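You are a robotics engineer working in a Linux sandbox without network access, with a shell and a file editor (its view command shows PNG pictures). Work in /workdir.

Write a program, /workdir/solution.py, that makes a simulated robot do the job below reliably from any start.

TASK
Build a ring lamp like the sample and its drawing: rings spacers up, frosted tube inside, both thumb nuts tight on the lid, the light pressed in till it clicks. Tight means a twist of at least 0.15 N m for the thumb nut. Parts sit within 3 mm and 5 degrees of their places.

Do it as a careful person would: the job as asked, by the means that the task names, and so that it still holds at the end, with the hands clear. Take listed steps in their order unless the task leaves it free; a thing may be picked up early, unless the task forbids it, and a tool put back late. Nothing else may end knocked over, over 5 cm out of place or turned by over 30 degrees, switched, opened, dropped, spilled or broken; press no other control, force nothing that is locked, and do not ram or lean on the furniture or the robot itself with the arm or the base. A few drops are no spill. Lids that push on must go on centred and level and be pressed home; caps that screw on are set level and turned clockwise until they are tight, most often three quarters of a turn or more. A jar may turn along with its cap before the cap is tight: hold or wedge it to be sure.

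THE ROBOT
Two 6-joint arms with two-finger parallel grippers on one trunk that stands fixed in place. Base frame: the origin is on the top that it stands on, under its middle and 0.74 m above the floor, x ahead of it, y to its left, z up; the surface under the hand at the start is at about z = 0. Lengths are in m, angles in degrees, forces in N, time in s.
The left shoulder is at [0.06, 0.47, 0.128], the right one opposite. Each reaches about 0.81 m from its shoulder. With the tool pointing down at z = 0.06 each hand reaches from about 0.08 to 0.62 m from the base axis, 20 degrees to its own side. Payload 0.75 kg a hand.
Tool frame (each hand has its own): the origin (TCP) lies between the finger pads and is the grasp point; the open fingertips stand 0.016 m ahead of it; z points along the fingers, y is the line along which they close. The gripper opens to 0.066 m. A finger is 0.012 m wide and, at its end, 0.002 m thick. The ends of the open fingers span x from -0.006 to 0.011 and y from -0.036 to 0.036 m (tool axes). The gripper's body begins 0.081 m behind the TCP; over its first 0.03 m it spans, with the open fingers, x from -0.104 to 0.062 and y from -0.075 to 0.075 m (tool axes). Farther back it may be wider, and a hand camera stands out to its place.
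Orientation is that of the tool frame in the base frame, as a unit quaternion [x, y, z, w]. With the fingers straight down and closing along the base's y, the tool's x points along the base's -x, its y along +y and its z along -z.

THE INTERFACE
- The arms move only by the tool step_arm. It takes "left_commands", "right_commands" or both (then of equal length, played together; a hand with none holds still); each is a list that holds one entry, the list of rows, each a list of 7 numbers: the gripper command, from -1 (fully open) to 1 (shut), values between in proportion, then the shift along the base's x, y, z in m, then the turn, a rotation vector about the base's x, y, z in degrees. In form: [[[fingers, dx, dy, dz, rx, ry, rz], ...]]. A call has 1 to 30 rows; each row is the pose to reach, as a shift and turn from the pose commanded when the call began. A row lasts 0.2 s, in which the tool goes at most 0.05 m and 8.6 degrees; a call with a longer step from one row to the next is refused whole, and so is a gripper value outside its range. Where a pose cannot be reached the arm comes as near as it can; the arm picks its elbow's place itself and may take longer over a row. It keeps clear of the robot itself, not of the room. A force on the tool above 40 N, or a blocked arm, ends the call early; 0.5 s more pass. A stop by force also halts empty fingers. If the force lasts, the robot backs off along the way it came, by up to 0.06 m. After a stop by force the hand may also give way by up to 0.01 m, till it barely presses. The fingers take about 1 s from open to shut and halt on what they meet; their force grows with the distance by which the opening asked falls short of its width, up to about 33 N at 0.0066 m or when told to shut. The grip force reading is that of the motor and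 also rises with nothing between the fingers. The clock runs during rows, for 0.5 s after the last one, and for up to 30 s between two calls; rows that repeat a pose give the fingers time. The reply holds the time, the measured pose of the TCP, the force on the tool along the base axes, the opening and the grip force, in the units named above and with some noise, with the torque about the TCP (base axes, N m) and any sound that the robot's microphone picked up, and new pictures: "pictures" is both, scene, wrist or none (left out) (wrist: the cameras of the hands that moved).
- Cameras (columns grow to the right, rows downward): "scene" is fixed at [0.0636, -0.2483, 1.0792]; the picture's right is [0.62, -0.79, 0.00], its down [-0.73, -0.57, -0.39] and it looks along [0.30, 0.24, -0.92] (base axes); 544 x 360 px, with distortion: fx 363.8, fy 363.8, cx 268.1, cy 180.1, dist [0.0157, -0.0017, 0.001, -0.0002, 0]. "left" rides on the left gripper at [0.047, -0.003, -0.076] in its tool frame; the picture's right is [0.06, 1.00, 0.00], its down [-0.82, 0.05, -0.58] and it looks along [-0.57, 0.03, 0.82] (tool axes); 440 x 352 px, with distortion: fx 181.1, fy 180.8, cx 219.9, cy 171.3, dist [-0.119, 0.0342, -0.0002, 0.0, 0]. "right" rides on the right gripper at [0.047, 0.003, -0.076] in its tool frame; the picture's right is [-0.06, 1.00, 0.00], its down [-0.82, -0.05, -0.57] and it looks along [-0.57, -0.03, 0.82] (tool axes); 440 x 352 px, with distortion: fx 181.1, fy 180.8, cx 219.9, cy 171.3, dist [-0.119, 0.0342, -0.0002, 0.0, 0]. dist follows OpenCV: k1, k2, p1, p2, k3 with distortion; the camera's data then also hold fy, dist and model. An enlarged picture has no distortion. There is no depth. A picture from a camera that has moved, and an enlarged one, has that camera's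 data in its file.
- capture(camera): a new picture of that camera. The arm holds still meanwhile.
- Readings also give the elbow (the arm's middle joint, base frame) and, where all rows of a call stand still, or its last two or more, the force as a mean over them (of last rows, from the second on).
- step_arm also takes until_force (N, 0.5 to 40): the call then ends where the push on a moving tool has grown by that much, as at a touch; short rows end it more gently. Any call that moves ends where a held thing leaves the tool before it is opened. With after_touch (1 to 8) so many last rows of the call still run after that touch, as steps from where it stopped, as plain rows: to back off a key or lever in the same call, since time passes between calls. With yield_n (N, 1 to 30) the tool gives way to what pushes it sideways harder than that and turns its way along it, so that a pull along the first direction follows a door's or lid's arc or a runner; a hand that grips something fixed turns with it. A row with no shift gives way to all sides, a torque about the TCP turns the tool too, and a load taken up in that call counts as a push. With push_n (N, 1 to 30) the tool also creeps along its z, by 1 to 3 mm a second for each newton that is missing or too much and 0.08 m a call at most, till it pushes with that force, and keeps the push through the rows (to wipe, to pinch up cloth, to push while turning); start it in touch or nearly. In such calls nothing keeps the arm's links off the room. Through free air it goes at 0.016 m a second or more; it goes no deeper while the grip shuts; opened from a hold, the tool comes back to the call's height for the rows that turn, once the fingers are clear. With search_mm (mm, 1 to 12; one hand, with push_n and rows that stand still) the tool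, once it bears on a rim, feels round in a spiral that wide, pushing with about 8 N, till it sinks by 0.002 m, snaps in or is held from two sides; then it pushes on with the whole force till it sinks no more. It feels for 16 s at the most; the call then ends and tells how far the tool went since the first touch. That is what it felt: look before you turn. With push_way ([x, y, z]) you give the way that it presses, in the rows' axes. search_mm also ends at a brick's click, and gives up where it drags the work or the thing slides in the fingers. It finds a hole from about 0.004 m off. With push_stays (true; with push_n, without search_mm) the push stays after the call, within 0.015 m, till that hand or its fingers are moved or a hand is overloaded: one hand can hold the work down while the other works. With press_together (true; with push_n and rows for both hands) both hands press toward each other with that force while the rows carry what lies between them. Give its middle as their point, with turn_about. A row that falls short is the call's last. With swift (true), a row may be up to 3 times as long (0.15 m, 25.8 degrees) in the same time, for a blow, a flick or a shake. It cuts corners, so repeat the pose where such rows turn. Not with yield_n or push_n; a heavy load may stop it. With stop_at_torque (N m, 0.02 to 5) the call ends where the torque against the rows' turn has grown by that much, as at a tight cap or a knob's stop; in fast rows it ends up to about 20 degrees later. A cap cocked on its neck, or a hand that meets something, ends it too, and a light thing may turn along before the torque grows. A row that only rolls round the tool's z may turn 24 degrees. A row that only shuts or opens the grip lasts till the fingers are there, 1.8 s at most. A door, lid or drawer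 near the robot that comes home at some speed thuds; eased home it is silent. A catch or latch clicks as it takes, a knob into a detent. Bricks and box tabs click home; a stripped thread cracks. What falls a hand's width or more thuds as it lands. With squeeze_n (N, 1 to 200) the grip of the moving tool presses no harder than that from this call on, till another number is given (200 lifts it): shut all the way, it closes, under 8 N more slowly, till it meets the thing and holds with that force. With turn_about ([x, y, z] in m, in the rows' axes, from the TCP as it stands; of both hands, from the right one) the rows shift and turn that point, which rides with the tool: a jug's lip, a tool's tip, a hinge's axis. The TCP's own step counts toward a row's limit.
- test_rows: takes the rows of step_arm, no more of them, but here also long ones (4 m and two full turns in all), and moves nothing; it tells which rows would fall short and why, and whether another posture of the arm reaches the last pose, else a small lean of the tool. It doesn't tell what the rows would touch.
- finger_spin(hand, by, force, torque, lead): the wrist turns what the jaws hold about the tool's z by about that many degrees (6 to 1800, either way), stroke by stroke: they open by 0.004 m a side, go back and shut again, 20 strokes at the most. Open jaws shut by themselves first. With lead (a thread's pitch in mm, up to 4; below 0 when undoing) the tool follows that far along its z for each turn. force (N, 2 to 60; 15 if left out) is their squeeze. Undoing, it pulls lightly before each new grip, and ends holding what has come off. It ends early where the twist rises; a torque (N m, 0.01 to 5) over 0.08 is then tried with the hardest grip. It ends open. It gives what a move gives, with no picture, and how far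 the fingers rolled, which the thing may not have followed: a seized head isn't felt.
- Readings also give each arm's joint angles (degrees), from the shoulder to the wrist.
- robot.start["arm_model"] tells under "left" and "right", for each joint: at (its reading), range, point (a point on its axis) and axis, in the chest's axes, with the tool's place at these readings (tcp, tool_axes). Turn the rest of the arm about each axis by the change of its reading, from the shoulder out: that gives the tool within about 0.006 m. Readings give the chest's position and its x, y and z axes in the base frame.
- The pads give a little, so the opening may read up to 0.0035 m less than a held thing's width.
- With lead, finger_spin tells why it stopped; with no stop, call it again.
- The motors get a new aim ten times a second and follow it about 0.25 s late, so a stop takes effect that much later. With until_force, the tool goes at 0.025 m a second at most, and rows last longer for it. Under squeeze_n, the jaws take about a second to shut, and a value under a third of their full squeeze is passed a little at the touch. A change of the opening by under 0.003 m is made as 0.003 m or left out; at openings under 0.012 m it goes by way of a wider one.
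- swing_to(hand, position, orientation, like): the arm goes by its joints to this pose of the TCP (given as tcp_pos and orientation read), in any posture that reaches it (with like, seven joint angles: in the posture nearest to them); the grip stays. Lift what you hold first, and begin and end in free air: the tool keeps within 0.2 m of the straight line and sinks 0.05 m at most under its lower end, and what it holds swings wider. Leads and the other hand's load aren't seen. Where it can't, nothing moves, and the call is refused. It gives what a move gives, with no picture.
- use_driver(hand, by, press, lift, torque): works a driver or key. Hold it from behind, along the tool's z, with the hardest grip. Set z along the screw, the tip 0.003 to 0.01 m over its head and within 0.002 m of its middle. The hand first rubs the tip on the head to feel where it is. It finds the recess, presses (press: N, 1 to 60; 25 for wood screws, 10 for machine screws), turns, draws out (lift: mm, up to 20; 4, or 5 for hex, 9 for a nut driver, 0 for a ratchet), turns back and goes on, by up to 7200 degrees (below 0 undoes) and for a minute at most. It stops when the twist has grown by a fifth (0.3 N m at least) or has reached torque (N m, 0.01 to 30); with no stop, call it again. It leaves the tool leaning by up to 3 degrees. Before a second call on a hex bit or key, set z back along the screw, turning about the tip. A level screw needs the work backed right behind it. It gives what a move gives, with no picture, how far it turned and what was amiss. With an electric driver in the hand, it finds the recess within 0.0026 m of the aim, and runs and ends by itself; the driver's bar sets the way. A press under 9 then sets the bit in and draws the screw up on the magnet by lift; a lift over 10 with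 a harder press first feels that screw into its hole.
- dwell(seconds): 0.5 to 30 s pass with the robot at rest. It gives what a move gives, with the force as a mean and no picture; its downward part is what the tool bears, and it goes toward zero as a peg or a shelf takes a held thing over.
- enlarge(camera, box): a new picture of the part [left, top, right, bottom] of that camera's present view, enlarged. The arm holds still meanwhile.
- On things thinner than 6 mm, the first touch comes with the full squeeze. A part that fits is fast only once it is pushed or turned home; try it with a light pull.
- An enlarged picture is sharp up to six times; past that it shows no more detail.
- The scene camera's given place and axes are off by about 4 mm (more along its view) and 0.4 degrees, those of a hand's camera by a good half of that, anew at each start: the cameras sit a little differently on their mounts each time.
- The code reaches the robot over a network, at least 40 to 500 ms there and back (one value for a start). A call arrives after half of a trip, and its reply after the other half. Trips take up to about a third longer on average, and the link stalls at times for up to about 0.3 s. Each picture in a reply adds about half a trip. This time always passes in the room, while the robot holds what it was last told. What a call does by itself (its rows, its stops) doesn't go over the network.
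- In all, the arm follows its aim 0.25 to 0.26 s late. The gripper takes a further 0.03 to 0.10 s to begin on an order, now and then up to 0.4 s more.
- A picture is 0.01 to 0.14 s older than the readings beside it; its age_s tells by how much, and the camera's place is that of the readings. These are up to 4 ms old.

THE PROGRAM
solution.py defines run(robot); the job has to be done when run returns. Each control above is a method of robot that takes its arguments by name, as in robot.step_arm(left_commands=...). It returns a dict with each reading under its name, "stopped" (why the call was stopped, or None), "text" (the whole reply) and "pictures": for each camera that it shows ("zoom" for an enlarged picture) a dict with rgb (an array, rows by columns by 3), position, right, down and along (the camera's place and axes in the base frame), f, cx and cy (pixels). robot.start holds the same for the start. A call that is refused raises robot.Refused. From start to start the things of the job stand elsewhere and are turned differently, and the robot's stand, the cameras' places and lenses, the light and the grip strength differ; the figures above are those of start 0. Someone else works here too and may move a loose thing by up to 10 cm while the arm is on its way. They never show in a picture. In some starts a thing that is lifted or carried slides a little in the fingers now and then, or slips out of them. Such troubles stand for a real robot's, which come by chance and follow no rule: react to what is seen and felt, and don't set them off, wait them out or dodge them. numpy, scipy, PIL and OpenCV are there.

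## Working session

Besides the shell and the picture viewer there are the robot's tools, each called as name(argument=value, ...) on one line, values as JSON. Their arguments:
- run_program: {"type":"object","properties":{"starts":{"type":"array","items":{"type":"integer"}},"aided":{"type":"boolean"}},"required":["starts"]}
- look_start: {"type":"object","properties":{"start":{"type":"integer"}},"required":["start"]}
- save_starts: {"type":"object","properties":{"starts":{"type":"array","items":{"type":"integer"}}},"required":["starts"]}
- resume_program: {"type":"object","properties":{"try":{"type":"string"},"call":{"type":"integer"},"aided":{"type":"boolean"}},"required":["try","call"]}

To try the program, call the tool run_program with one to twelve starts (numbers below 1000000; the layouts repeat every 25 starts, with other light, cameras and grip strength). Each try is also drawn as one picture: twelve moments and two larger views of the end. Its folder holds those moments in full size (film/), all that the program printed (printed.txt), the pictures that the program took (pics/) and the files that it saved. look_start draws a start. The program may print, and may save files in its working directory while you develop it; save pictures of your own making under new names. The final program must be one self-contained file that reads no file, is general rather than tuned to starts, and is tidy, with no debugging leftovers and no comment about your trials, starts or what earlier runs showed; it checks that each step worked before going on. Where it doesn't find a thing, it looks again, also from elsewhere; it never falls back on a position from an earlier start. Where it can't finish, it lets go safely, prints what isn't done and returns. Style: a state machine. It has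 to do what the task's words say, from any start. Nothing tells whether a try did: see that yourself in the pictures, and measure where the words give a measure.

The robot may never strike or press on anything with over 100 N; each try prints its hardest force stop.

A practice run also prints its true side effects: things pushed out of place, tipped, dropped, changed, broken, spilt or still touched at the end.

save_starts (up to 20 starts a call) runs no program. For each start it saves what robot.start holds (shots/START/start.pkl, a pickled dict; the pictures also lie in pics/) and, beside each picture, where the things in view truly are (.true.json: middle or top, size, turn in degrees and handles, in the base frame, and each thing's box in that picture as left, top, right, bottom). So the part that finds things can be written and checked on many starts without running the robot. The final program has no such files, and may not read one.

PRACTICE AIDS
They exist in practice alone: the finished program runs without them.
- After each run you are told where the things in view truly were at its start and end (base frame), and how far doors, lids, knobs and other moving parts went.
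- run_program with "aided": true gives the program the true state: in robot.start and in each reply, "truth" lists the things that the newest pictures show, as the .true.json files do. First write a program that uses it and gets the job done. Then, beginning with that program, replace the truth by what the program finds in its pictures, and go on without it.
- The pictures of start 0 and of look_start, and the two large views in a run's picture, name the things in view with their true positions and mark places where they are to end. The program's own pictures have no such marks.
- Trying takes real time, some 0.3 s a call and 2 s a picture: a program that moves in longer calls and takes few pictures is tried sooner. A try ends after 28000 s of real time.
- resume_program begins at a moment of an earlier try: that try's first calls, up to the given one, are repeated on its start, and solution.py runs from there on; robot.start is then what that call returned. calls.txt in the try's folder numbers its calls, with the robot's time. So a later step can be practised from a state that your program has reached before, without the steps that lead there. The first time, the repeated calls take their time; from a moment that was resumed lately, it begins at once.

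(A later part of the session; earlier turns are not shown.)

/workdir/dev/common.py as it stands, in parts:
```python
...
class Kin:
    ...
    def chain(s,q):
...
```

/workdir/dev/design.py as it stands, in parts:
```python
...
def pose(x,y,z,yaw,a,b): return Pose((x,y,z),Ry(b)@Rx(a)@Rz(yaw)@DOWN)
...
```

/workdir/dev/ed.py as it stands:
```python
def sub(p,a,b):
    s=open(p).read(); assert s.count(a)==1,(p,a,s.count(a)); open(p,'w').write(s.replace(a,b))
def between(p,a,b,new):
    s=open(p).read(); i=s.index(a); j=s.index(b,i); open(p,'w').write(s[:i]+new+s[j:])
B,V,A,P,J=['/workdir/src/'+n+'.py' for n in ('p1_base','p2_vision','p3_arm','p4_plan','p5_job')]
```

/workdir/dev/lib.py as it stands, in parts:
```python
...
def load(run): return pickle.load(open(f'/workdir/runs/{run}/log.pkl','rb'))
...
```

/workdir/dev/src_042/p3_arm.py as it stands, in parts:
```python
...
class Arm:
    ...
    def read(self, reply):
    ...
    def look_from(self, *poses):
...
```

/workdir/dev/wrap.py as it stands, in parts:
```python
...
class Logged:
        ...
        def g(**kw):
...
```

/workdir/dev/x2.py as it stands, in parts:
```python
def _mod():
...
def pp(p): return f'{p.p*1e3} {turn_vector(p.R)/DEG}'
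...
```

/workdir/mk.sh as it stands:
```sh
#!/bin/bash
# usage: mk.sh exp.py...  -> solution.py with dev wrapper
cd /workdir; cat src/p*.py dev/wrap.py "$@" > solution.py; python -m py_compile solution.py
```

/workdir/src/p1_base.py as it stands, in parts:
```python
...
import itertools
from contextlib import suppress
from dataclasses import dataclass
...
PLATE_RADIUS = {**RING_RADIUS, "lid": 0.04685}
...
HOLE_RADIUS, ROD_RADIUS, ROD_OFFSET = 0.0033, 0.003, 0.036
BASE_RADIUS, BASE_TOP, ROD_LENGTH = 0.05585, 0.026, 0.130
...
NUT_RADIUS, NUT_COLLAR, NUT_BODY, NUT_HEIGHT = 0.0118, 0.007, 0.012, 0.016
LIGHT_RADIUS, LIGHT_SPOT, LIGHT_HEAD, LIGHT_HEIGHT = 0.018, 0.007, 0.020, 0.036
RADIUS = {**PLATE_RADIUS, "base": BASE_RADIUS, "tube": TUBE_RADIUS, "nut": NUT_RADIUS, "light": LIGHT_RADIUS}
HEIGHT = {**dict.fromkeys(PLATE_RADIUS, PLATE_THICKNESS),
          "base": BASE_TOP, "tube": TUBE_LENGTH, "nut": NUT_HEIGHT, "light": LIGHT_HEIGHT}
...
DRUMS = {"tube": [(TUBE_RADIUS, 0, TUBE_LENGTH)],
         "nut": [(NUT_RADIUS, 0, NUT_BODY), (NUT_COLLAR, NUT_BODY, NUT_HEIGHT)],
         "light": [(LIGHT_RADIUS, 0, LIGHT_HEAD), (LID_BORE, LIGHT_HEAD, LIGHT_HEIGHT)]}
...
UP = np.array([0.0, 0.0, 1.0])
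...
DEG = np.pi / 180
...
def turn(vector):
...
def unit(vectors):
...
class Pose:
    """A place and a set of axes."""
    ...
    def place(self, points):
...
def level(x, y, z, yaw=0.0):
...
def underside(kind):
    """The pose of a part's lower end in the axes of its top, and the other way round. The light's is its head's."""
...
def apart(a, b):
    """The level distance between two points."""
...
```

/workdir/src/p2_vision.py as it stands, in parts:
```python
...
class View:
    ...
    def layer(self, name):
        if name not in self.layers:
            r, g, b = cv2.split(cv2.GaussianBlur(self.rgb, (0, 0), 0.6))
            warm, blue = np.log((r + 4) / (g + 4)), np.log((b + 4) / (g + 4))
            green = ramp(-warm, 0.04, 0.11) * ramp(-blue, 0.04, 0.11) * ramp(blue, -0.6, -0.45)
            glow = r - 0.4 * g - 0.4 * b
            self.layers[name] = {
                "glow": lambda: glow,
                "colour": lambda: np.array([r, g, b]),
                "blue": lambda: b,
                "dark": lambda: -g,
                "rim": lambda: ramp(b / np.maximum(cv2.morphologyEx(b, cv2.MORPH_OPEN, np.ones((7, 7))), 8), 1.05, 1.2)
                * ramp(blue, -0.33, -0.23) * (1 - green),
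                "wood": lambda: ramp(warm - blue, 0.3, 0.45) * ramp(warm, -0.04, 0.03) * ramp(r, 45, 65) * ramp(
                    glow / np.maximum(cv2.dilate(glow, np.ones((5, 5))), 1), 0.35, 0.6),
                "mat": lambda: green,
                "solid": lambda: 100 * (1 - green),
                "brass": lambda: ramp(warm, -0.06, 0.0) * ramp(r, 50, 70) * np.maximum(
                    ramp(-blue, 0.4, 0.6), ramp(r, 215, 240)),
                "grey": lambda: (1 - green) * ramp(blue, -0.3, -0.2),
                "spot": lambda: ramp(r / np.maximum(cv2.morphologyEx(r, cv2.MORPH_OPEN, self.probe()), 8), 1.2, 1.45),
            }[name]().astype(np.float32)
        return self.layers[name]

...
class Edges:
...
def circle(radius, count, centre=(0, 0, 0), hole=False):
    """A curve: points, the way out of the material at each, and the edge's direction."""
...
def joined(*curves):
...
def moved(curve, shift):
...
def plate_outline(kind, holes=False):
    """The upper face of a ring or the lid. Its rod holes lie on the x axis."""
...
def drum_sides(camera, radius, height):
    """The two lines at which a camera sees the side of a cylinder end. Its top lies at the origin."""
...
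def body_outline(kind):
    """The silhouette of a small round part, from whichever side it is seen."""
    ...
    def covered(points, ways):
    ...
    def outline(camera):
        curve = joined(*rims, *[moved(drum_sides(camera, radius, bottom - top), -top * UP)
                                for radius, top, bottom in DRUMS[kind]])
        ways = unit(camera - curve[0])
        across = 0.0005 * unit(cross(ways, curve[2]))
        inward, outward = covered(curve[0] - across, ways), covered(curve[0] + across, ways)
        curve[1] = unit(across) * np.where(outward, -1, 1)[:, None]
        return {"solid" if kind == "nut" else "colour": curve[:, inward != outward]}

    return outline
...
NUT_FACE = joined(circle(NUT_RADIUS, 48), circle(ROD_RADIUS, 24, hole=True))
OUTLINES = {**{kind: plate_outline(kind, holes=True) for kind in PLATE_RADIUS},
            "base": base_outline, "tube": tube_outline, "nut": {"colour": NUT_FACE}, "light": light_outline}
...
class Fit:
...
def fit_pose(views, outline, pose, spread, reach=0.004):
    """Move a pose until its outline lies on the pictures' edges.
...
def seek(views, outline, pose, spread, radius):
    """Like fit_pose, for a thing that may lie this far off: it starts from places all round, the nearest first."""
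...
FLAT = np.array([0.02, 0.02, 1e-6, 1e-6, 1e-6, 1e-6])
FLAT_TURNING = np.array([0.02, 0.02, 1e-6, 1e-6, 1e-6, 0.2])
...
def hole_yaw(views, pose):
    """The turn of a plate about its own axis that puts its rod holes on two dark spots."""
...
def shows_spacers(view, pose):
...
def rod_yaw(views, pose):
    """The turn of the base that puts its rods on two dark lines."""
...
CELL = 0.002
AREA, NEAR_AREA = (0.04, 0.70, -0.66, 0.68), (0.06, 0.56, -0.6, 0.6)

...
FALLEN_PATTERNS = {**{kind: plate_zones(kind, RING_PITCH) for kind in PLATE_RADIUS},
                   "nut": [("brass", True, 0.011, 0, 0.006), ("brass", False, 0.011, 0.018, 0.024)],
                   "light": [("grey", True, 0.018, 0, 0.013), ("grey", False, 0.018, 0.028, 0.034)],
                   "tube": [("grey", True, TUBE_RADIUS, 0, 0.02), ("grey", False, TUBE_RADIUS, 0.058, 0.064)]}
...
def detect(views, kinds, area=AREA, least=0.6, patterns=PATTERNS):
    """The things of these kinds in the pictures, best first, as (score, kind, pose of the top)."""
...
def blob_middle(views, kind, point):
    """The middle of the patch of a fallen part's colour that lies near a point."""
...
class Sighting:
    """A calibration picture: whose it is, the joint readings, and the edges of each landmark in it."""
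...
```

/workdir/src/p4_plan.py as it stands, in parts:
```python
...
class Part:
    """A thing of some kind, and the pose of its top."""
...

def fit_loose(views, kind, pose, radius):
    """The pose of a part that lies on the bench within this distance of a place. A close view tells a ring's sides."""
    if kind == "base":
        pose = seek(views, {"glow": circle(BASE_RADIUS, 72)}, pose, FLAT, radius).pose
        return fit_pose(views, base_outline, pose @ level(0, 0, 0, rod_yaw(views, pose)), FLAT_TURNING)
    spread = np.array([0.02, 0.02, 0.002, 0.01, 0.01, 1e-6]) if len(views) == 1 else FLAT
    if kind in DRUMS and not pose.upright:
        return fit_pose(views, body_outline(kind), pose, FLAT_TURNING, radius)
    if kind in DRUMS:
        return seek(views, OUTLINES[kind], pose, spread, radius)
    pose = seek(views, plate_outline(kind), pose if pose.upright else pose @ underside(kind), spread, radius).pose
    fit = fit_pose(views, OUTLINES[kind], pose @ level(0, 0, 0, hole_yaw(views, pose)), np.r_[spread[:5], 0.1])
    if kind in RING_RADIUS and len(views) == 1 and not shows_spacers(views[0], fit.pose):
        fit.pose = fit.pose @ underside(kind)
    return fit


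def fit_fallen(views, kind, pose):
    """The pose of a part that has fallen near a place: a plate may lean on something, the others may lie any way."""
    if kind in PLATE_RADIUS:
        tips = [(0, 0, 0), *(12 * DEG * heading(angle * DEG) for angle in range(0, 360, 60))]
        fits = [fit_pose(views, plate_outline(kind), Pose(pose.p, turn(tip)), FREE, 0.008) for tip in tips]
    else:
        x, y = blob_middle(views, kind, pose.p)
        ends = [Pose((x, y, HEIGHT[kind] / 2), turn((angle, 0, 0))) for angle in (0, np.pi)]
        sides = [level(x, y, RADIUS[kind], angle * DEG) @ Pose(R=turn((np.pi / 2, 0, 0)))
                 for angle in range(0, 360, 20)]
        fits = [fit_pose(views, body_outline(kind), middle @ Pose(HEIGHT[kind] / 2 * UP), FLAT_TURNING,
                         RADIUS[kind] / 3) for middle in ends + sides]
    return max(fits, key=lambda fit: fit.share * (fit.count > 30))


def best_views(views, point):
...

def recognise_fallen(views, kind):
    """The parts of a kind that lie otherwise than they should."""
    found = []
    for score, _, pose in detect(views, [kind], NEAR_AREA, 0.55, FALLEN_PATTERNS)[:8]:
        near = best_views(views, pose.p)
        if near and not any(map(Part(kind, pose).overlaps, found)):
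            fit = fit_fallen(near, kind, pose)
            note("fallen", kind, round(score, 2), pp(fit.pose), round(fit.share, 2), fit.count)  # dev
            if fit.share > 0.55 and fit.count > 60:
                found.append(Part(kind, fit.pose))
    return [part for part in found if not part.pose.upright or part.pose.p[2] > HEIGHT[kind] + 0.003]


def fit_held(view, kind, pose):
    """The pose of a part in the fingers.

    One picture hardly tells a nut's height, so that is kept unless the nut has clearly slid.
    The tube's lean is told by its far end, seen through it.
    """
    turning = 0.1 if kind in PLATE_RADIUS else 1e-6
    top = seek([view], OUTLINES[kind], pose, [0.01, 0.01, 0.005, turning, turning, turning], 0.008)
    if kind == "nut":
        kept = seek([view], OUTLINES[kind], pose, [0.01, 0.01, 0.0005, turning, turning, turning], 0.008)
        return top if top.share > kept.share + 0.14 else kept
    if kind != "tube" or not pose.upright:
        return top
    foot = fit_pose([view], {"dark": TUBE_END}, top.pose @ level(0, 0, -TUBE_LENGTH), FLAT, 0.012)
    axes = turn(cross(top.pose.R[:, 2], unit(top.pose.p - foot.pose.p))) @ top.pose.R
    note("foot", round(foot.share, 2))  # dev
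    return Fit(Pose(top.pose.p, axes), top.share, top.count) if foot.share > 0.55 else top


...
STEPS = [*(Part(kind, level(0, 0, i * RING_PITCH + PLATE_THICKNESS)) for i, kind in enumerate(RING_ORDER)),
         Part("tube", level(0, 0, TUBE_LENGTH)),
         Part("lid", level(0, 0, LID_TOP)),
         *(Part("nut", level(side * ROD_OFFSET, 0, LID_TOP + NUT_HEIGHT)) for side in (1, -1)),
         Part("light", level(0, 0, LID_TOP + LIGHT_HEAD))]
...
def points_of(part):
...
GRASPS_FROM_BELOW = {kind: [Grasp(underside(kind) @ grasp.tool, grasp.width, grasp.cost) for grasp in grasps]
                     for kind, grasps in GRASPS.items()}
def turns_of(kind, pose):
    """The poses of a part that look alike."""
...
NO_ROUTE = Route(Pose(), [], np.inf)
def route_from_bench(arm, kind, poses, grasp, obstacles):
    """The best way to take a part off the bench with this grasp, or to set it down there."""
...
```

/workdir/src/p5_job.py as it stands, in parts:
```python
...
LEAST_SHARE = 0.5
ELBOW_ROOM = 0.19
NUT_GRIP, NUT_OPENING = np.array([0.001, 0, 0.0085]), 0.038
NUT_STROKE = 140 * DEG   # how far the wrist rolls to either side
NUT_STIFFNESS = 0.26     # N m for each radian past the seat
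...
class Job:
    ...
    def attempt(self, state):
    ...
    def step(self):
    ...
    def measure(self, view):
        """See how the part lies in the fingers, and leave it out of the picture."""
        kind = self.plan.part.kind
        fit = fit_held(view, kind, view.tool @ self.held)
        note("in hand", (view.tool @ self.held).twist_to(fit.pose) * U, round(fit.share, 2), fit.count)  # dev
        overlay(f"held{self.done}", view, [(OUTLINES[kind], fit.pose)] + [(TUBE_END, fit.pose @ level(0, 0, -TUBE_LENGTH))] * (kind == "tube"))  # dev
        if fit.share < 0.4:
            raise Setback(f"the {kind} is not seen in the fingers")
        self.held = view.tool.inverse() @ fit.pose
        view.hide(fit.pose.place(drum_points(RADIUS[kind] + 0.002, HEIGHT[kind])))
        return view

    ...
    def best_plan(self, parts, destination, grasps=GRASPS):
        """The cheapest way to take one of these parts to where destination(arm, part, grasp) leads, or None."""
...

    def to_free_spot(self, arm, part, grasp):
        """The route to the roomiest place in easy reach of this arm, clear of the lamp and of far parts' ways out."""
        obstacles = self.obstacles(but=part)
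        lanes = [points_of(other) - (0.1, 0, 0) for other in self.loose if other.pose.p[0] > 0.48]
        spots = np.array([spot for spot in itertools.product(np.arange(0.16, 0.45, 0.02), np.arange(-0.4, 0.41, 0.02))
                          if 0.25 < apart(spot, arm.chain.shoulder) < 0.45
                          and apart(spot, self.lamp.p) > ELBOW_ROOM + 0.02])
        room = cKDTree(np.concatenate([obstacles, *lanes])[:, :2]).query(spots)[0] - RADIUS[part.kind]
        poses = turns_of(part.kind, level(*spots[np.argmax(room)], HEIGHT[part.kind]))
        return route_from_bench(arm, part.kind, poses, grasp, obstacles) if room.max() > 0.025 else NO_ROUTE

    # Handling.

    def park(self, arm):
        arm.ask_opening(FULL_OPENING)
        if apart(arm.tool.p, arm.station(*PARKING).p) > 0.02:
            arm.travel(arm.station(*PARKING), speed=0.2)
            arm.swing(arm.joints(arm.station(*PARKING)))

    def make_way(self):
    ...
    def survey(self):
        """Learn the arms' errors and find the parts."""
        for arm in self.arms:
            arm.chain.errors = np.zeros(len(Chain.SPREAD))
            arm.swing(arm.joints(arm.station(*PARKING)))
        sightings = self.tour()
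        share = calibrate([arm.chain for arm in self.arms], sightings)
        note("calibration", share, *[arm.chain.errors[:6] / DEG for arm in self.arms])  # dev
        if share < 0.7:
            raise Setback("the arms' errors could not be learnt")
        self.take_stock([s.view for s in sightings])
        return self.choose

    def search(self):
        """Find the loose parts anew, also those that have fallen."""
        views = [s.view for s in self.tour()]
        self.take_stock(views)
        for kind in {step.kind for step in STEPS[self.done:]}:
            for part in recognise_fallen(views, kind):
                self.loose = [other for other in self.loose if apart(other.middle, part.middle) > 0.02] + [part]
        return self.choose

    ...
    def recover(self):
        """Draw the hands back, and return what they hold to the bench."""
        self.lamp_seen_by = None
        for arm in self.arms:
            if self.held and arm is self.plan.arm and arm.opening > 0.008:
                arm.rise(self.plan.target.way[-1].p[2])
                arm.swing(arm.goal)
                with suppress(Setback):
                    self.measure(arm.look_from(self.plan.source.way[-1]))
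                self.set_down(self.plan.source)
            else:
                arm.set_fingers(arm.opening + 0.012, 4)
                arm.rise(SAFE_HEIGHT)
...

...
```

View /workdir/runs/043_start1/film.png

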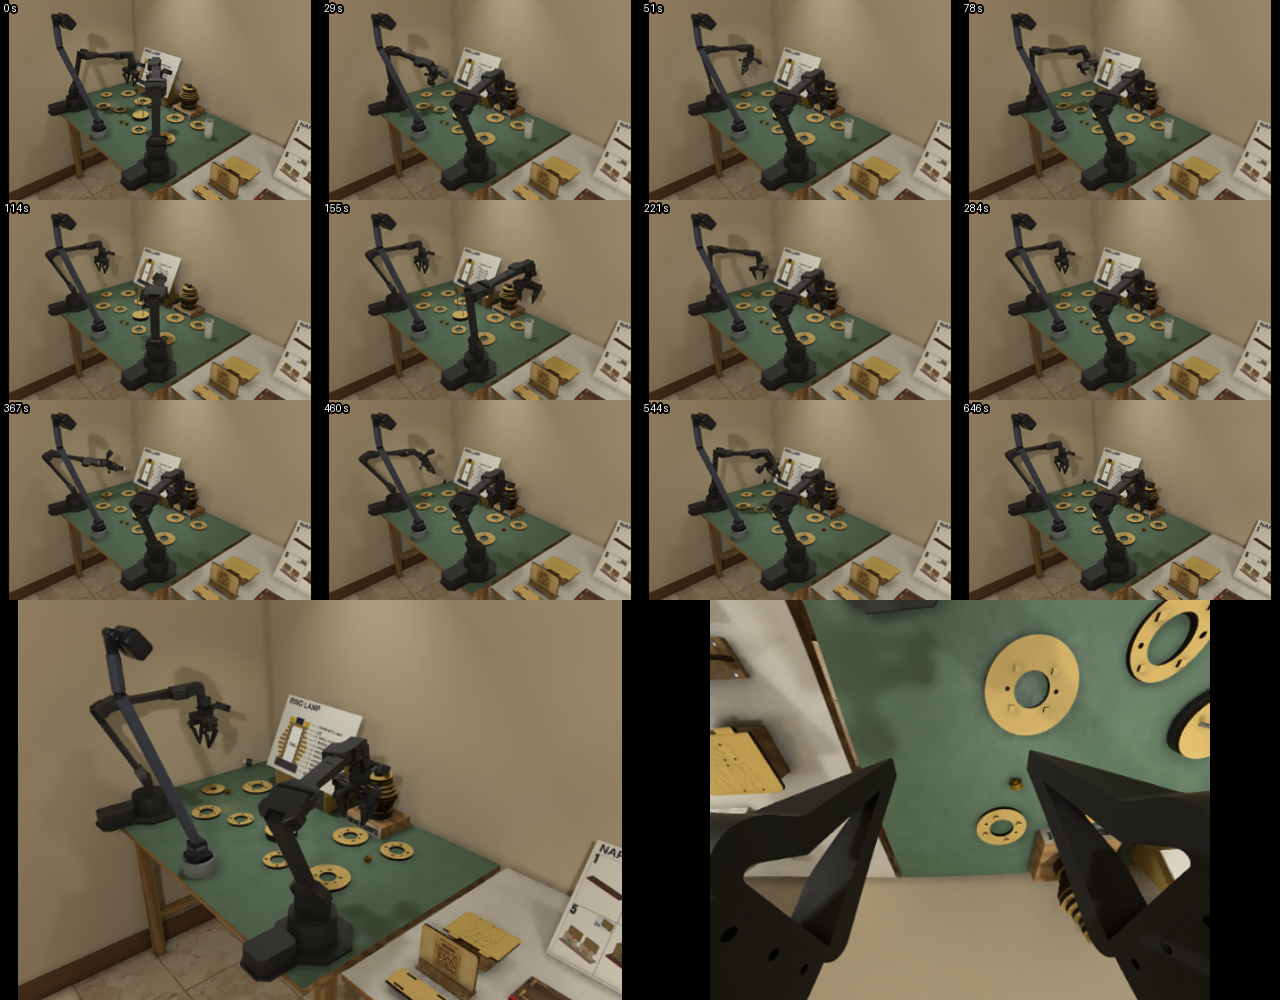

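```bash
cd /workdir && cat > dev/f5.py <<'E'
import sys; sys.argv=['x']; exec(open('/workdir/dev/f2.py').read())
import pickle; _mod(); cases=pickle.load(open('out/cases.pkl','rb'))
D={'nut':DRUMS['nut']+[(ROD_RADIUS,0,NUT_HEIGHT)],'light':DRUMS['light']+[(LIGHT_SPOT,0,0.001)]}
def all_edges(kind):
    rims = [circle(radius, 32, -depth * UP) for radius, *ends in D[kind] for depth in ends]
    def outline(camera):
        curve = joined(*rims, *[moved(drum_sides(camera, radius, bottom - top), -top * UP) for radius, top, bottom in D[kind]])
        x, y, z = (curve[0] + unit(camera - curve[0]) * np.linspace(0, 0.03, 25)[:, None, None]).T
        hidden = [(np.hypot(x, y) < radius - 0.0002) & (-z > top + 0.0002) & (-z < bottom - 0.0002) for radius, top, bottom in D[kind]]
        return {"colour": curve[:, ~np.any(hidden, axis=(0, 2))]}
    return outline
def sil(kind):
    o=body_outline(kind); return lambda c:{'colour':list(o(c).values())[0]}
for run,kind,p,st,near in cases:
    x,y=blob_middle(near,kind,p); out=f'{run:12s} {kind:5s} {st:5s} {x*1e3:4.0f} {y*1e3:4.0f}'
    for o in (all_edges(kind),sil(kind)):
        ends = [Pose((x, y, HEIGHT[kind] / 2), turn((angle, 0, 0))) for angle in (0, np.pi)]
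        sides = [level(x, y, RADIUS[kind], angle * DEG) @ Pose(R=turn((np.pi / 2, 0, 0))) for angle in range(0, 360, 20)]
        f=[fit_pose(near,o,m@Pose(HEIGHT[kind]/2*UP),FLAT_TURNING,RADIUS[kind]/3) for m in ends+sides]
        b=max(f[2:],key=lambda f:f.share); opp=max((g for g in f[2:] if g.pose.R[:,2]@b.pose.R[:,2]<0.5),key=lambda f:f.share)
        out+=f' | up {f[0].share:.2f} inv {f[1].share:.2f} ly {b.share:.2f} ({np.arctan2(*b.pose.R[1::-1,2])/DEG:4.0f}) 2nd {opp.share:.2f}'
    print(out)
E
python dev/f5.py
```

```text
043_start1   nut   lying  428 -305 | up 0.37 inv 0.29 ly 0.57 (  18) 2nd 0.49 | up 0.53 inv 0.40 ly 0.71 (  20) 2nd 0.58
043_start1   nut   inv    368  431 | up 0.74 inv 0.54 ly 0.42 (  14) 2nd 0.38 | up 0.72 inv 0.70 ly 0.65 (  14) 2nd 0.57
043_start7   nut   up     332 -451 | up 0.57 inv 0.48 ly 0.44 (-129) 2nd 0.43 | up 0.81 inv 0.84 ly 0.56 (  -8) 2nd 0.54
043_start7   nut   inv     81    4 | up 0.61 inv 0.58 ly 0.42 ( -53) 2nd 0.39 | up 0.81 inv 0.81 ly 0.60 (  46) 2nd 0.56
043_start7   light inv    141 -271 | up 0.20 inv 0.56 ly 0.24 ( 153) 2nd 0.22 | up 0.16 inv 0.59 ly 0.27 ( 149) 2nd 0.26
040_start17  nut   lying  434  209 | up 0.29 inv 0.26 ly 0.47 ( -16) 2nd 0.44 | up 0.38 inv 0.41 ly 0.67 ( -14) 2nd 0.52
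040_start17  light up     156 -199 | up 0.67 inv 0.29 ly 0.30 ( -77) 2nd 0.29 | up 0.60 inv 0.32 ly 0.34 ( -96) 2nd 0.31
037_start8   nut   up     191   61 | up 0.78 inv 0.48 ly 0.37 (  -4) 2nd 0.36 | up 0.66 inv 0.69 ly 0.65 ( 135) 2nd 0.58
037_start8   nut   up     240  -44 | up 0.86 inv 0.53 ly 0.36 ( 127) 2nd 0.27 | up 0.87 inv 0.86 ly 0.54 (  88) 2nd 0.53
037_start8   light up     322 -181 | up 0.82 inv 0.34 ly 0.38 (  70) 2nd 0.36 | up 0.83 inv 0.61 ly 0.42 ( -24) 2nd 0.37
037_start15  nut   up     237  -31 | up 0.89 inv 0.50 ly 0.42 (  80) 2nd 0.39 | up 0.84 inv 0.83 ly 0.62 ( 172) 2nd 0.59
037_start15  nut   up     232   43 | up 0.82 inv 0.47 ly 0.39 ( 109) 2nd 0.37 | up 0.69 inv 0.69 ly 0.66 (-108) 2nd 0.63
037_start15  light up     156  138 | up 0.76 inv 0.36 ly 0.39 ( -49) 2nd 0.38 | up 0.69 inv 0.49 ly 0.42 ( 111) 2nd 0.39
042_start24  nut   up     200   39 | up 0.85 inv 0.49 ly 0.46 ( 114) 2nd 0.34 | up 0.79 inv 0.78 ly 0.62 ( 113) 2nd 0.54
042_start24  nut   up     273   71 | up 0.85 inv 0.51 ly 0.39 (  69) 2nd 0.35 | up 0.81 inv 0.80 ly 0.60 (  70) 2nd 0.57
042_start24  light up     157  239 | up 0.64 inv 0.22 ly 0.31 (  15) 2nd 0.26 | up 0.66 inv 0.40 ly 0.31 ( 173) 2nd 0.30
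043_start3   nut   up     195    2 | up 0.81 inv 0.43 ly 0.43 ( 153) 2nd 0.38 | up 0.70 inv 0.69 ly 0.60 (   9) 2nd 0.55
043_start3   nut   up     195   64 | up 0.78 inv 0.42 ly 0.40 ( 153) 2nd 0.38 | up 0.65 inv 0.69 ly 0.64 ( -27) 2nd 0.59
043_start3   light up     514   22 | up 0.76 inv 0.30 ly 0.36 (  88) 2nd 0.33 | up 0.28 inv 0.42 ly 0.37 (  86) 2nd 0.35
```

```bash
cd /workdir && cat > /tmp/e.py <<'E'
exec(open('/workdir/dev/ed.py').read())
sub(V,'''                "solid": lambda: 100 * (1 - green),
''','')
sub(V,'''        inward, outward = covered(curve[0] - across, ways), covered(curve[0] + across, ways)
        curve[1] = unit(across) * np.where(outward, -1, 1)[:, None]
        return {"solid" if kind == "nut" else "colour": curve[:, inward != outward]}
''','''        curve[1] = unit(across)
        return {"colour": curve[:, covered(curve[0] - across, ways) != covered(curve[0] + across, ways)]}
''')
sub(V,'(0.06, 0.56, -0.6, 0.6)','(0.06, 0.53, -0.59, 0.59)')
sub(V,'''OUTLINES = {**''','''NUT_BACK = joined(circle(NUT_RADIUS, 48, (NUT_BODY - NUT_HEIGHT) * UP), circle(NUT_COLLAR, 24), circle(ROD_RADIUS, 24))
OUTLINES = {**''')
between(P,'def fit_loose(','def fit_fallen(','''def fit_loose(views, kind, pose, radius):
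    """The pose of a part that lies on the bench within this distance of a place.

    A single view is a close one. It also tells a ring or a nut that lies upside down.
    """
    if kind == "base":
        pose = seek(views, {"glow": circle(BASE_RADIUS, 72)}, pose, FLAT, radius).pose
        return fit_pose(views, base_outline, pose @ level(0, 0, 0, rod_yaw(views, pose)), FLAT_TURNING)
    if pose.tilt > 60 * DEG or (kind == "light" and not pose.upright):
        return fit_pose(views, body_outline(kind), pose, FLAT_TURNING, radius / 2)
    close, pose = len(views) == 1, pose if pose.upright else pose @ underside(kind)
    spread = np.array([0.02, 0.02, 0.002, 0.01, 0.01, 1e-6]) if close else FLAT
    if kind in PLATE_RADIUS:
        pose = seek(views, plate_outline(kind), pose, spread, radius).pose
        fit = fit_pose(views, OUTLINES[kind], pose @ level(0, 0, 0, hole_yaw(views, pose)), np.r_[spread[:5], 0.1])
        upside_down = close and kind != "lid" and not shows_spacers(views[0], fit.pose)
    else:
        fit = seek(views, OUTLINES[kind], pose, spread, radius)
        back = seek(views, {"colour": NUT_BACK}, fit.pose, spread, 0.004) if close and kind == "nut" else fit
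        upside_down = back.count > fit.count + 8
        if kind == "nut" and close: note("back", fit.count, back.count)  # dev
        fit = back if upside_down else fit
    return Fit(fit.pose @ underside(kind), fit.share, fit.count) if upside_down else fit


''')
between(P,'def recognise_fallen(','def fit_held(','''def recognise_fallen(views, kind, known):
    """The parts of a kind that lie in any way, besides the known ones."""
    found = []
    for _, _, pose in detect(views, [kind], NEAR_AREA, 0.55, FALLEN_PATTERNS)[:8]:
        near = best_views(views, pose.p)
        if near and not any(map(Part(kind, pose).overlaps, known + found)):
            fit = fit_fallen(near, kind, pose)
            note("fallen", kind, pp(fit.pose), round(fit.share, 2), fit.count)  # dev
            if fit.share > 0.55 and fit.count > 60 and not any(map(Part(kind, fit.pose).overlaps, found)):
                found.append(Part(kind, fit.pose))
    return found


''')
between(J,'''        for kind in {step.kind for step in STEPS[self.done:]}:
            for part in recognise_fallen''','''        return self.choose

    def choose''','''        for kind in Counter(step.kind for step in STEPS[self.done:]) - Counter(part.kind for part in self.loose):
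            known = [part for part in self.loose if kind in DRUMS or part.kind == kind]
            self.loose += recognise_fallen(views, kind, known)
''')
sub(B,'from contextlib import suppress','from collections import Counter\nfrom contextlib import suppress')
between(J,'''    def to_free_spot(''','''    # Handling.''','''    def to_free_spot(self, arm, part, grasp):
        """The route to the roomiest place in this arm's reach, best clear of the lamp and of far parts' ways out."""
        obstacles = self.obstacles(but=part)
        lanes = [points_of(other) - (0.1, 0, 0) for other in self.loose if other.pose.p[0] > 0.48 and other is not part]
        for reach, berth, taken in ((0.45, ELBOW_ROOM + 0.02, [obstacles, *lanes]), (0.54, 0.15, [obstacles])):
            spots = np.array([spot for spot in SPOTS
                              if 0.25 < apart(spot, arm.chain.shoulder) < reach and apart(spot, self.lamp.p) > berth])
            room = cKDTree(np.concatenate(taken)[:, :2]).query(spots)[0] - RADIUS[part.kind]
            poses = turns_of(part.kind, level(*spots[np.argmax(room)], HEIGHT[part.kind]))
            route = route_from_bench(arm, part.kind, poses, grasp, obstacles) if room.max() > 0.02 else NO_ROUTE
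            if route.way or (part.kind == "light" and part.pose.upright):
                break
        return route

''')
sub(J,'''ELBOW_ROOM = 0.19
''','''ELBOW_ROOM = 0.19
SPOTS = list(itertools.product(np.arange(0.16, 0.47, 0.02), np.arange(-0.46, 0.47, 0.02)))
''')
sub(J,'''        kind = self.plan.part.kind
        fit = fit_held(view, kind, view.tool @ self.held)''','''        kind = self.plan.part.kind
        fit = fit_held(view, kind, view.tool @ self.held)''')
sub(J,'''                with suppress(Setback):
                    self.measure(arm.look_from(self.plan.source.way[-1]))
''','''                with suppress(Setback):
                    view = arm.look_from(self.plan.source.way[-1])
                    if not self.plan.grasp.from_below:
                        self.measure(view)
''')
E
python /tmp/e.py && cat > dev/f6.py <<'E'
import sys; sys.argv=['x']; exec(open('/workdir/dev/f2.py').read())
import glob,re
def note(*a): OUT.append(a)
res=[]
for d in sorted(glob.glob('runs/04[23]_*')+glob.glob('runs/03[78]_*')):
    run=d[5:]; txt=open(d+'/notes.txt').read()
    ms=list(re.finditer(r'plan (left|right) nut .*\n(?:.*\n){0,3}?\[(\d+)\] t=\d+ step (?:10|11) pick\n',txt))
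    if not ms: continue
    L=load(run)
    for m in ms:
        n=int(m[2]); j=ck(run,min(c for c in [int(f[3:7]) for f in os.listdir(d) if f.startswith('ck_')] if c>n)); a=[a for a in j.arms if a.hand==m[1]][0]
        for k in range(n+1,n+6):
            r=L[k][2]
            if a.hand in r.get('pictures',{}):
                a.read(r); v=a.view(); OUT=[]
                f=fit_loose([v],'nut',j.plan.source.pose,0.008); res.append((run,k,OUT[0][1],OUT[0][2]))
print(len(res)); print(sorted([(b-a,a,b,r,k) for r,k,a,b in res])[-10:])
E
timeout 550 python dev/f6.py
```

```text
75
[(-2, 61, 59, '042_start21', 441), (-1, 66, 65, '042_start9', 440), (0, 55, 55, '038_start12', 396), (0, 62, 62, '038_start15', 283), (1, 65, 66, '038_start15', 282), (2, 65, 67, '037_start10', 463), (2, 68, 70, '038_start14', 926), (3, 67, 70, '037_start13', 376), (5, 7, 12, '042_start18', 295), (8, 66, 74, '038_start15', 379)]
```

```bash
cd /workdir && cat > dev/drop2.py <<'E'
RESUME=(RUN,CALL,'choose')
class Exp(Job):
    def go(self,state):
        while state and state.__name__ not in('choose','search'): state=self.attempt(state)
        return state.__name__
    def move_part(self,part):
        plan=self.best_plan([part],self.to_free_spot) or self.best_plan([part],self.to_other_hand,GRASPS_FROM_BELOW)
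        if not plan: note('NO PLAN',part.kind,pp(part.pose)); return
        self.plan=plan; note('plan',plan.arm.hand,part.kind,part.pose.p*1e3,part.pose.R[:,2],'|',pp(plan.grasp.tool),plan.grasp.from_below,plan.cost)
        self.make_way(); return self.go(self.pick)
    def run(self):
        L=pickle.load(open(f'/workdir/runs/{RUN}/log.pkl','rb')); views=[]
        for _,_,r in L[CALL-39:CALL+1]:
            for a in self.arms:
                if a.hand in r.get('pictures',{}): a.read(r); views.append(Sighting(a.chain,a.q,a.view(),{}))
        for a in self.arms: a.read(self.robot.start)
        self.tour=lambda:views; self.search(); del self.tour
        for p in self.loose: note('loose',p.kind,p.middle*1e3,p.pose.R[:,2])
        for part in [p for p in self.loose if p.kind in DRUMS or apart(p.pose.p,(0.16,0.24))<0.03]:
            for _ in range(3):
                if part in self.loose:
                    r=self.move_part(part); note('RESULT',part.kind,r,part not in self.loose)
                    if r is None: break
        for a in self.arms: self.park(a)
E
printf "RUN,CALL='043_start7',200\n" > /tmp/h.py; ./mk.sh dev/x2.py /tmp/h.py dev/drop2.py; ls runs/043_start7 runs/043_start1 | grep ck_; tail -3 runs/043_start7/calls.txt | cut -c1-150
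```

```text
ck_0053.pkl
ck_0125.pkl
ck_0165.pkl
ck_0089.pkl
ck_0160.pkl
ck_0200.pkl
198 764.7 s step_arm
199 768.0 s step_arm
200 769.0 s swing_to
```

resume_program(try="043_start7", call=200, aided=true)

```text
start 7: the program ran to its end; ended at 1251 s after 154 calls; force stops 0; side effects: none; picture: runs/044_start7/film.png
truly, at the start (base frame, m): lamp base middle [0.36, 0.002, 0.078], turned -98.0 degrees; frosted tube middle [0.361, -0.486, 0.055], turned -116.0 degrees; lamp lid middle [0.406, 0.506, 0.005], turned 4.0 degrees; small lamp ring middle [0.227, -0.118, 0.007], turned -91.0 degrees; medium lamp ring middle [0.275, 0.33, 0.007], turned -130.0 degrees; large lamp ring middle [0.438, -0.176, 0.007], turned -94.0 degrees; widest lamp ring middle [0.442, 0.174, 0.007], turned 10.0 degrees; widest lamp ring middle [0.239, -0.327, 0.007], turned -126.0 degrees; large lamp ring middle [0.451, 0.389, 0.007], turned -30.0 degrees; medium lamp ring middle [0.535, -0.319, 0.007], turned -102.0 degrees; small lamp ring middle [0.287, 0.183, 0.007], turned -155.0 degrees; thumb nut middle [0.252, 0.088, 0.008], turned -113.0 degrees; thumb nut middle [0.215, 0.029, 0.008], turned -113.0 degrees; lamp light middle [0.49, -0.023, 0.018], turned -99.0 degrees
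truly, at the end (base frame, m): lamp base middle [0.36, 0.002, 0.078], turned -98.0 degrees; frosted tube middle [0.371, -0.201, 0.024], turned -48.0 degrees; lamp lid middle [0.406, 0.506, 0.005], turned 4.0 degrees; small lamp ring middle [0.227, -0.118, 0.007], turned -91.0 degrees; medium lamp ring middle [0.275, 0.33, 0.007], turned -130.0 degrees; large lamp ring middle [0.185, 0.04, 0.007], turned 0.0 degrees; widest lamp ring middle [0.442, 0.174, 0.007], turned 10.0 degrees; widest lamp ring middle [0.293, -0.369, 0.007], turned -126.0 degrees; large lamp ring middle [0.451, 0.389, 0.007], turned -30.0 degrees; medium lamp ring middle [0.535, -0.319, 0.007], turned -102.0 degrees; small lamp ring middle [0.287, 0.183, 0.007], turned -155.0 degrees; thumb nut middle [0.463, -0.462, 0.008], turned 23.0 degrees; thumb nut middle [0.333, -0.451, 0.01], turned 11.0 degrees; lamp light middle [0.145, -0.271, 0.018], turned -152.0 degrees; large engraved plate middle [0.195, -0.78, 0.064], turned -90.0 degrees; large drilled plate middle [0.328, -0.78, 0.057], turned -90.0 degrees
Setback: the nut is not where it was
Setback: the nut is not where it was
Setback: the nut is not where it was
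Setback: the tube is not where it was
Setback: the tube is not where it was
Setback: the tube is not where it was
Setback: the light is not where it was
Setback: the light is not where it was
Setback: the light is not where it was
cpu 117
```

```bash
cd /workdir; cut -c1-200 runs/044_start7/notes.txt | grep -v '^    seen'; ls runs/044_start7/*.jpg; python dev/mont.py out/m.png 4 0.4 runs/044_start7/o*.jpg
```

```text
    fallen tube [ 327.44 -235.46   23.9 ] [ 84.15 -37.71 -37.71] 0.89 409
    fallen tube [ 135.25 -269.22  110.  ] [ 0.   -0.    0.18] 0.13 51
    fallen tube [ 145.36 -416.74   23.9 ] [66.43 73.55 73.55] 0.15 52
    fallen tube [ 88.31 368.52  23.9 ] [90.    0.95  0.95] 0.17 62
    fallen tube [ 97.46 418.53  23.9 ] [90.    0.04  0.04] 0.28 91
    fallen tube [ 100.78 -542.57   23.9 ] [90.    0.16  0.16] 0.26 87
    fallen tube [131.16 442.59  23.9 ] [86.3 30.1 30.1] 0.25 52
    fallen light [ 141.78 -270.08    0.  ] [-180.     -1.19    0.  ] 0.56 154
    fallen light [100.9  544.81   0.  ] [180.   0.  -0.] 0.27 32
    fallen light [ 360.86 -215.68   18.  ] [43.16 99.62 99.62] 0.27 80
    fallen light [ 148.48 -618.22   18.  ] [75.35 58.84 58.84] 0.25 48
    fallen light [ 375.25 -185.62   18.  ] [ 84.05 -38.04 -38.04] 0.18 58
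    fallen light [ 304.99 -617.93   18.  ] [ 68.48 -70.52 -70.52] 0.26 86
    fallen light [ 110.37 -400.69   18.  ] [84.41 36.89 36.89] 0.2 58
    fallen light [ 75.25 387.57  18.  ] [ 74.45 -60.54 -60.54] 0.2 56
    loose small [ 224.17 -116.87    4.5 ] [ 0. -0.  1.]
    loose widest [438.09 175.65   4.5 ] [-0.  0.  1.]
    loose lid [401.41 507.33   4.5 ] [-0. -0.  1.]
    loose small [282.91 184.86   4.5 ] [ 0. -0.  1.]
    loose large [446.55 390.61   4.5 ] [-0.  0.  1.]
    loose widest [ 236.57 -325.25    4.5 ] [0. 0. 1.]
    loose medium [ 532.14 -316.34    4.5 ] [-0.  0.  1.]
    loose nut [ 331.17 -451.16    8.  ] [ 0. -0.  1.]
    loose nut [83.9   5.67  8.  ] [-0. -0.  1.]
    loose medium [270.9  331.25   4.5 ] [ 0. -0.  1.]
    loose large [160.87 235.55   4.5 ] [ 0. -0.  1.]
    loose tube [ 368.49 -198.85   23.9 ] [-0.75 -0.67  0.  ]
    loose light [ 141.78 -270.08   18.  ] [-0.  0. -1.]
    plan right nut [ 331.17 -451.16   16.  ] [ 0. -0.  1.] | [0.  2.5 2.5] [ 127.28 -127.28   -0.  ] False 0.0004912872507474603
[200] t=769 step 0 pick
    back 33 33
    before [-0.37  0.67 -0.02  0.05 -0.05  0.  ] 0.46 33
    SETBACK the nut is not where it was
[202] t=806 step 0 recover
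    RESULT nut search False
    plan right nut [ 331.17 -451.16   16.  ] [ 0. -0.  1.] | [0.   3.19 2.96] [ 124.72 -124.72    5.45] False 0.4115032609704965
[209] t=816 step 0 pick
    back 39 39
    before [-0.75  0.47  0.79  0.03 -0.06  0.  ] 0.54 39
    back 33 30
    before [-0.26  0.31  0.61 -0.01 -0.04  0.  ] 0.46 33
    SETBACK the nut is not where it was
[212] t=828 step 0 recover
    RESULT nut search False
    plan right nut [ 331.17 -451.16   16.  ] [ 0. -0.  1.] | [0.   1.79 2.96] [-124.72  124.72    5.45] False 0.7118548001714287
[219] t=837 step 0 pick
    back 32 31
    before [-0.79  0.66  0.15  0.07 -0.03  0.  ] 0.44 32
    SETBACK the nut is not where it was
[221] t=848 step 0 recover
    RESULT nut search False
    plan left nut [83.9   5.67 16.  ] [-0. -0.  1.] | [0.   6.17 3.36] [ 110.4  -110.4    29.58] False 4.851224542595261
[228] t=858 step 0 pick
    back 66 84
    before [ -4.27  -1.68 -18.26   0.   179.94   0.12] 0.88 84
    RESULT nut choose False
    plan left nut [79.64  3.99 -2.26] [ 0.  0. -1.] | [  0.    -6.64 -19.05] [-27.41  27.41  86.94] True 6.067477609568936
[230] t=870 step 0 pick
    back 67 85
    before [-0.28  0.15 -0.61  0.03 -0.09 -0.  ] 0.89 85
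    back 61 82
    before [-0.03 -0.1   0.38 -0.06 -0.14  0.  ] 0.85 82
    opening 0.0212 0.0236 [ 1.05  0.16 -0.06 -0.14  0.02  0.15]
[238] t=892 step 0 hand_over
    offered [-1.53  0.46 -2.3   0.   -0.   -0.  ] 0.74 53 [ 70.41  -9.8  108.45 -22.38  14.79 -26.45] [ 47.83  -6.54 118.1  103.62  47.57 -69.6 ]
    offered [-1.56 -4.03 -1.5   0.    0.    0.  ] 0.62 45 [ 70.41  -9.8  108.45 -22.38  14.79 -26.45] [ 50.45  -3.79 115.34 105.16  44.97 -70.42]
    opening 0.0212 0.0236 [ 0.53  1.04 -0.99 -0.27 -0.08  0.03]
[255] t=951 step 0 shift
    in hand [ 2.11 -0.1  -5.23  0.    0.    0.  ] 0.96 44
    RESULT nut choose True
    plan left large [160.87 235.55   9.  ] [ 0. -0.  1.] | [43.33  0.    8.  ] [127.28 127.28   0.  ] False 0.3402260742392248
[264] t=979 step 0 pick
    before [  0.48   0.41  -3.94 179.97   0.13   0.06] 0.88 112
    RESULT large choose False
    plan left large [161.35 235.95   5.06] [ 0. -0. -1.] | [ 43.33  -0.   -17.  ] [-0.  0. 90.] True 1.2508081008710517
[266] t=988 step 0 pick
    before [-0.09  0.09  0.01  0.06  0.04 -0.08] 0.86 111
    before [-0.1   0.04  0.02  0.05 -0.19  0.14] 0.85 106
    opening 0.0335 0.0349 [-0.1   0.07  0.26 -0.14  0.15 -0.03]
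[274] t=1017 step 0 hand_over
    offered [-0.52 -0.47 -1.32 -0.02  0.35  0.5 ] 0.74 87 [ 48.4   -1.05 110.37 110.75  43.06  16.82] [ 49.89 -11.12 116.28  93.48  46.38 -57.63]
    offered [-0.11  0.05  0.14  0.08 -0.24 -0.32] 0.72 79 [ 48.4   -1.05 110.37 110.75  43.06  16.82] [ 51.96  -8.18 113.55  94.83  44.84 -58.14]
    opening 0.0335 0.0349 [ 0.95 -0.07  0.75  0.18 -0.19  0.15]
[291] t=1075 step 0 shift
    in hand [-0.32  0.22  0.01 -0.11 -0.09  0.03] 0.76 68
    RESULT large choose True
    plan right tube [ 327.44 -235.46   23.9 ] [-0.75 -0.67  0.  ] | [ 0.    7.06 -1.89] [ 104.09 -104.09   37.89] False 1.4859253543076085
[299] t=1098 step 0 pick
    before [-0.39  0.49  0.    0.   -0.   -0.69] 0.46 50
    SETBACK the tube is not where it was
[302] t=1111 step 0 recover
    RESULT tube search False
    plan right tube [ 327.44 -235.46   23.9 ] [-0.75 -0.67  0.  ] | [ 0.    7.42 -2.44] [ 100.84 -100.84   41.77] False 2.3941070255080943
[308] t=1121 step 0 pick
    before [ 0.89 -0.07  0.    0.   -0.    0.14] 0.49 53
    SETBACK the tube is not where it was
[310] t=1132 step 0 recover
    RESULT tube search False
    plan right tube [ 327.44 -235.46   23.9 ] [-0.75 -0.67  0.  ] | [ 0.    7.06 -1.89] [ 104.09 -104.09   37.89] False 3.0859253543076086
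[316] t=1142 step 0 pick
    before [-0.05  0.63  0.    0.   -0.   -0.71] 0.48 52
    SETBACK the tube is not where it was
[318] t=1154 step 0 recover
    RESULT tube search False
    plan right light [ 141.78 -270.08    0.  ] [-0.  0. -1.] | [  0.    -3.19 -19.46] [-3.93  3.93 89.94] True 2.850724176589675
[324] t=1164 step 0 pick
    before [ 0.72  0.36 -0.    0.    0.    0.  ] 0.44 24
    SETBACK the light is not where it was
[327] t=1180 step 0 recover
    RESULT light search False
    plan right light [ 141.78 -270.08    0.  ] [-0.  0. -1.] | [  0.    -1.79 -19.46] [ 3.93 -3.93 89.94] True 3.183509300483047
[334] t=1193 step 0 pick
    before [ 0.83  0.44 -0.    0.   -0.    0.  ] 0.34 20
    SETBACK the light is not where it was
[337] t=1209 step 0 recover
    RESULT light search False
    plan right light [ 141.78 -270.08    0.  ] [-0.  0. -1.] | [  0.   -2.5 -19. ] [-0.  0. 90.] True 3.491726567362254
[344] t=1222 step 0 pick
    before [ 0.57  0.62 -0.    0.   -0.    0.  ] 0.39 21
    SETBACK the light is not where it was
[347] t=1238 step 0 recover
    RESULT light search False
runs/044_start7/o0201_look0.jpg
runs/044_start7/o0210_look0.jpg
runs/044_start7/o0211_look0.jpg
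runs/044_start7/o0220_look0.jpg
runs/044_start7/o0229_look0.jpg
runs/044_start7/o0231_look0.jpg
runs/044_start7/o0232_look0.jpg
runs/044_start7/o0243_offered.jpg
runs/044_start7/o0244_offered.jpg
runs/044_start7/o0256_held0.jpg
runs/044_start7/o0265_look0.jpg
runs/044_start7/o0267_look0.jpg
runs/044_start7/o0268_look0.jpg
runs/044_start7/o0279_offered.jpg
runs/044_start7/o0280_offered.jpg
runs/044_start7/o0292_held0.jpg
runs/044_start7/o0301_look0.jpg
runs/044_start7/o0309_look0.jpg
runs/044_start7/o0317_look0.jpg
runs/044_start7/o0326_look0.jpg
runs/044_start7/o0336_look0.jpg
runs/044_start7/o0346_look0.jpg
```

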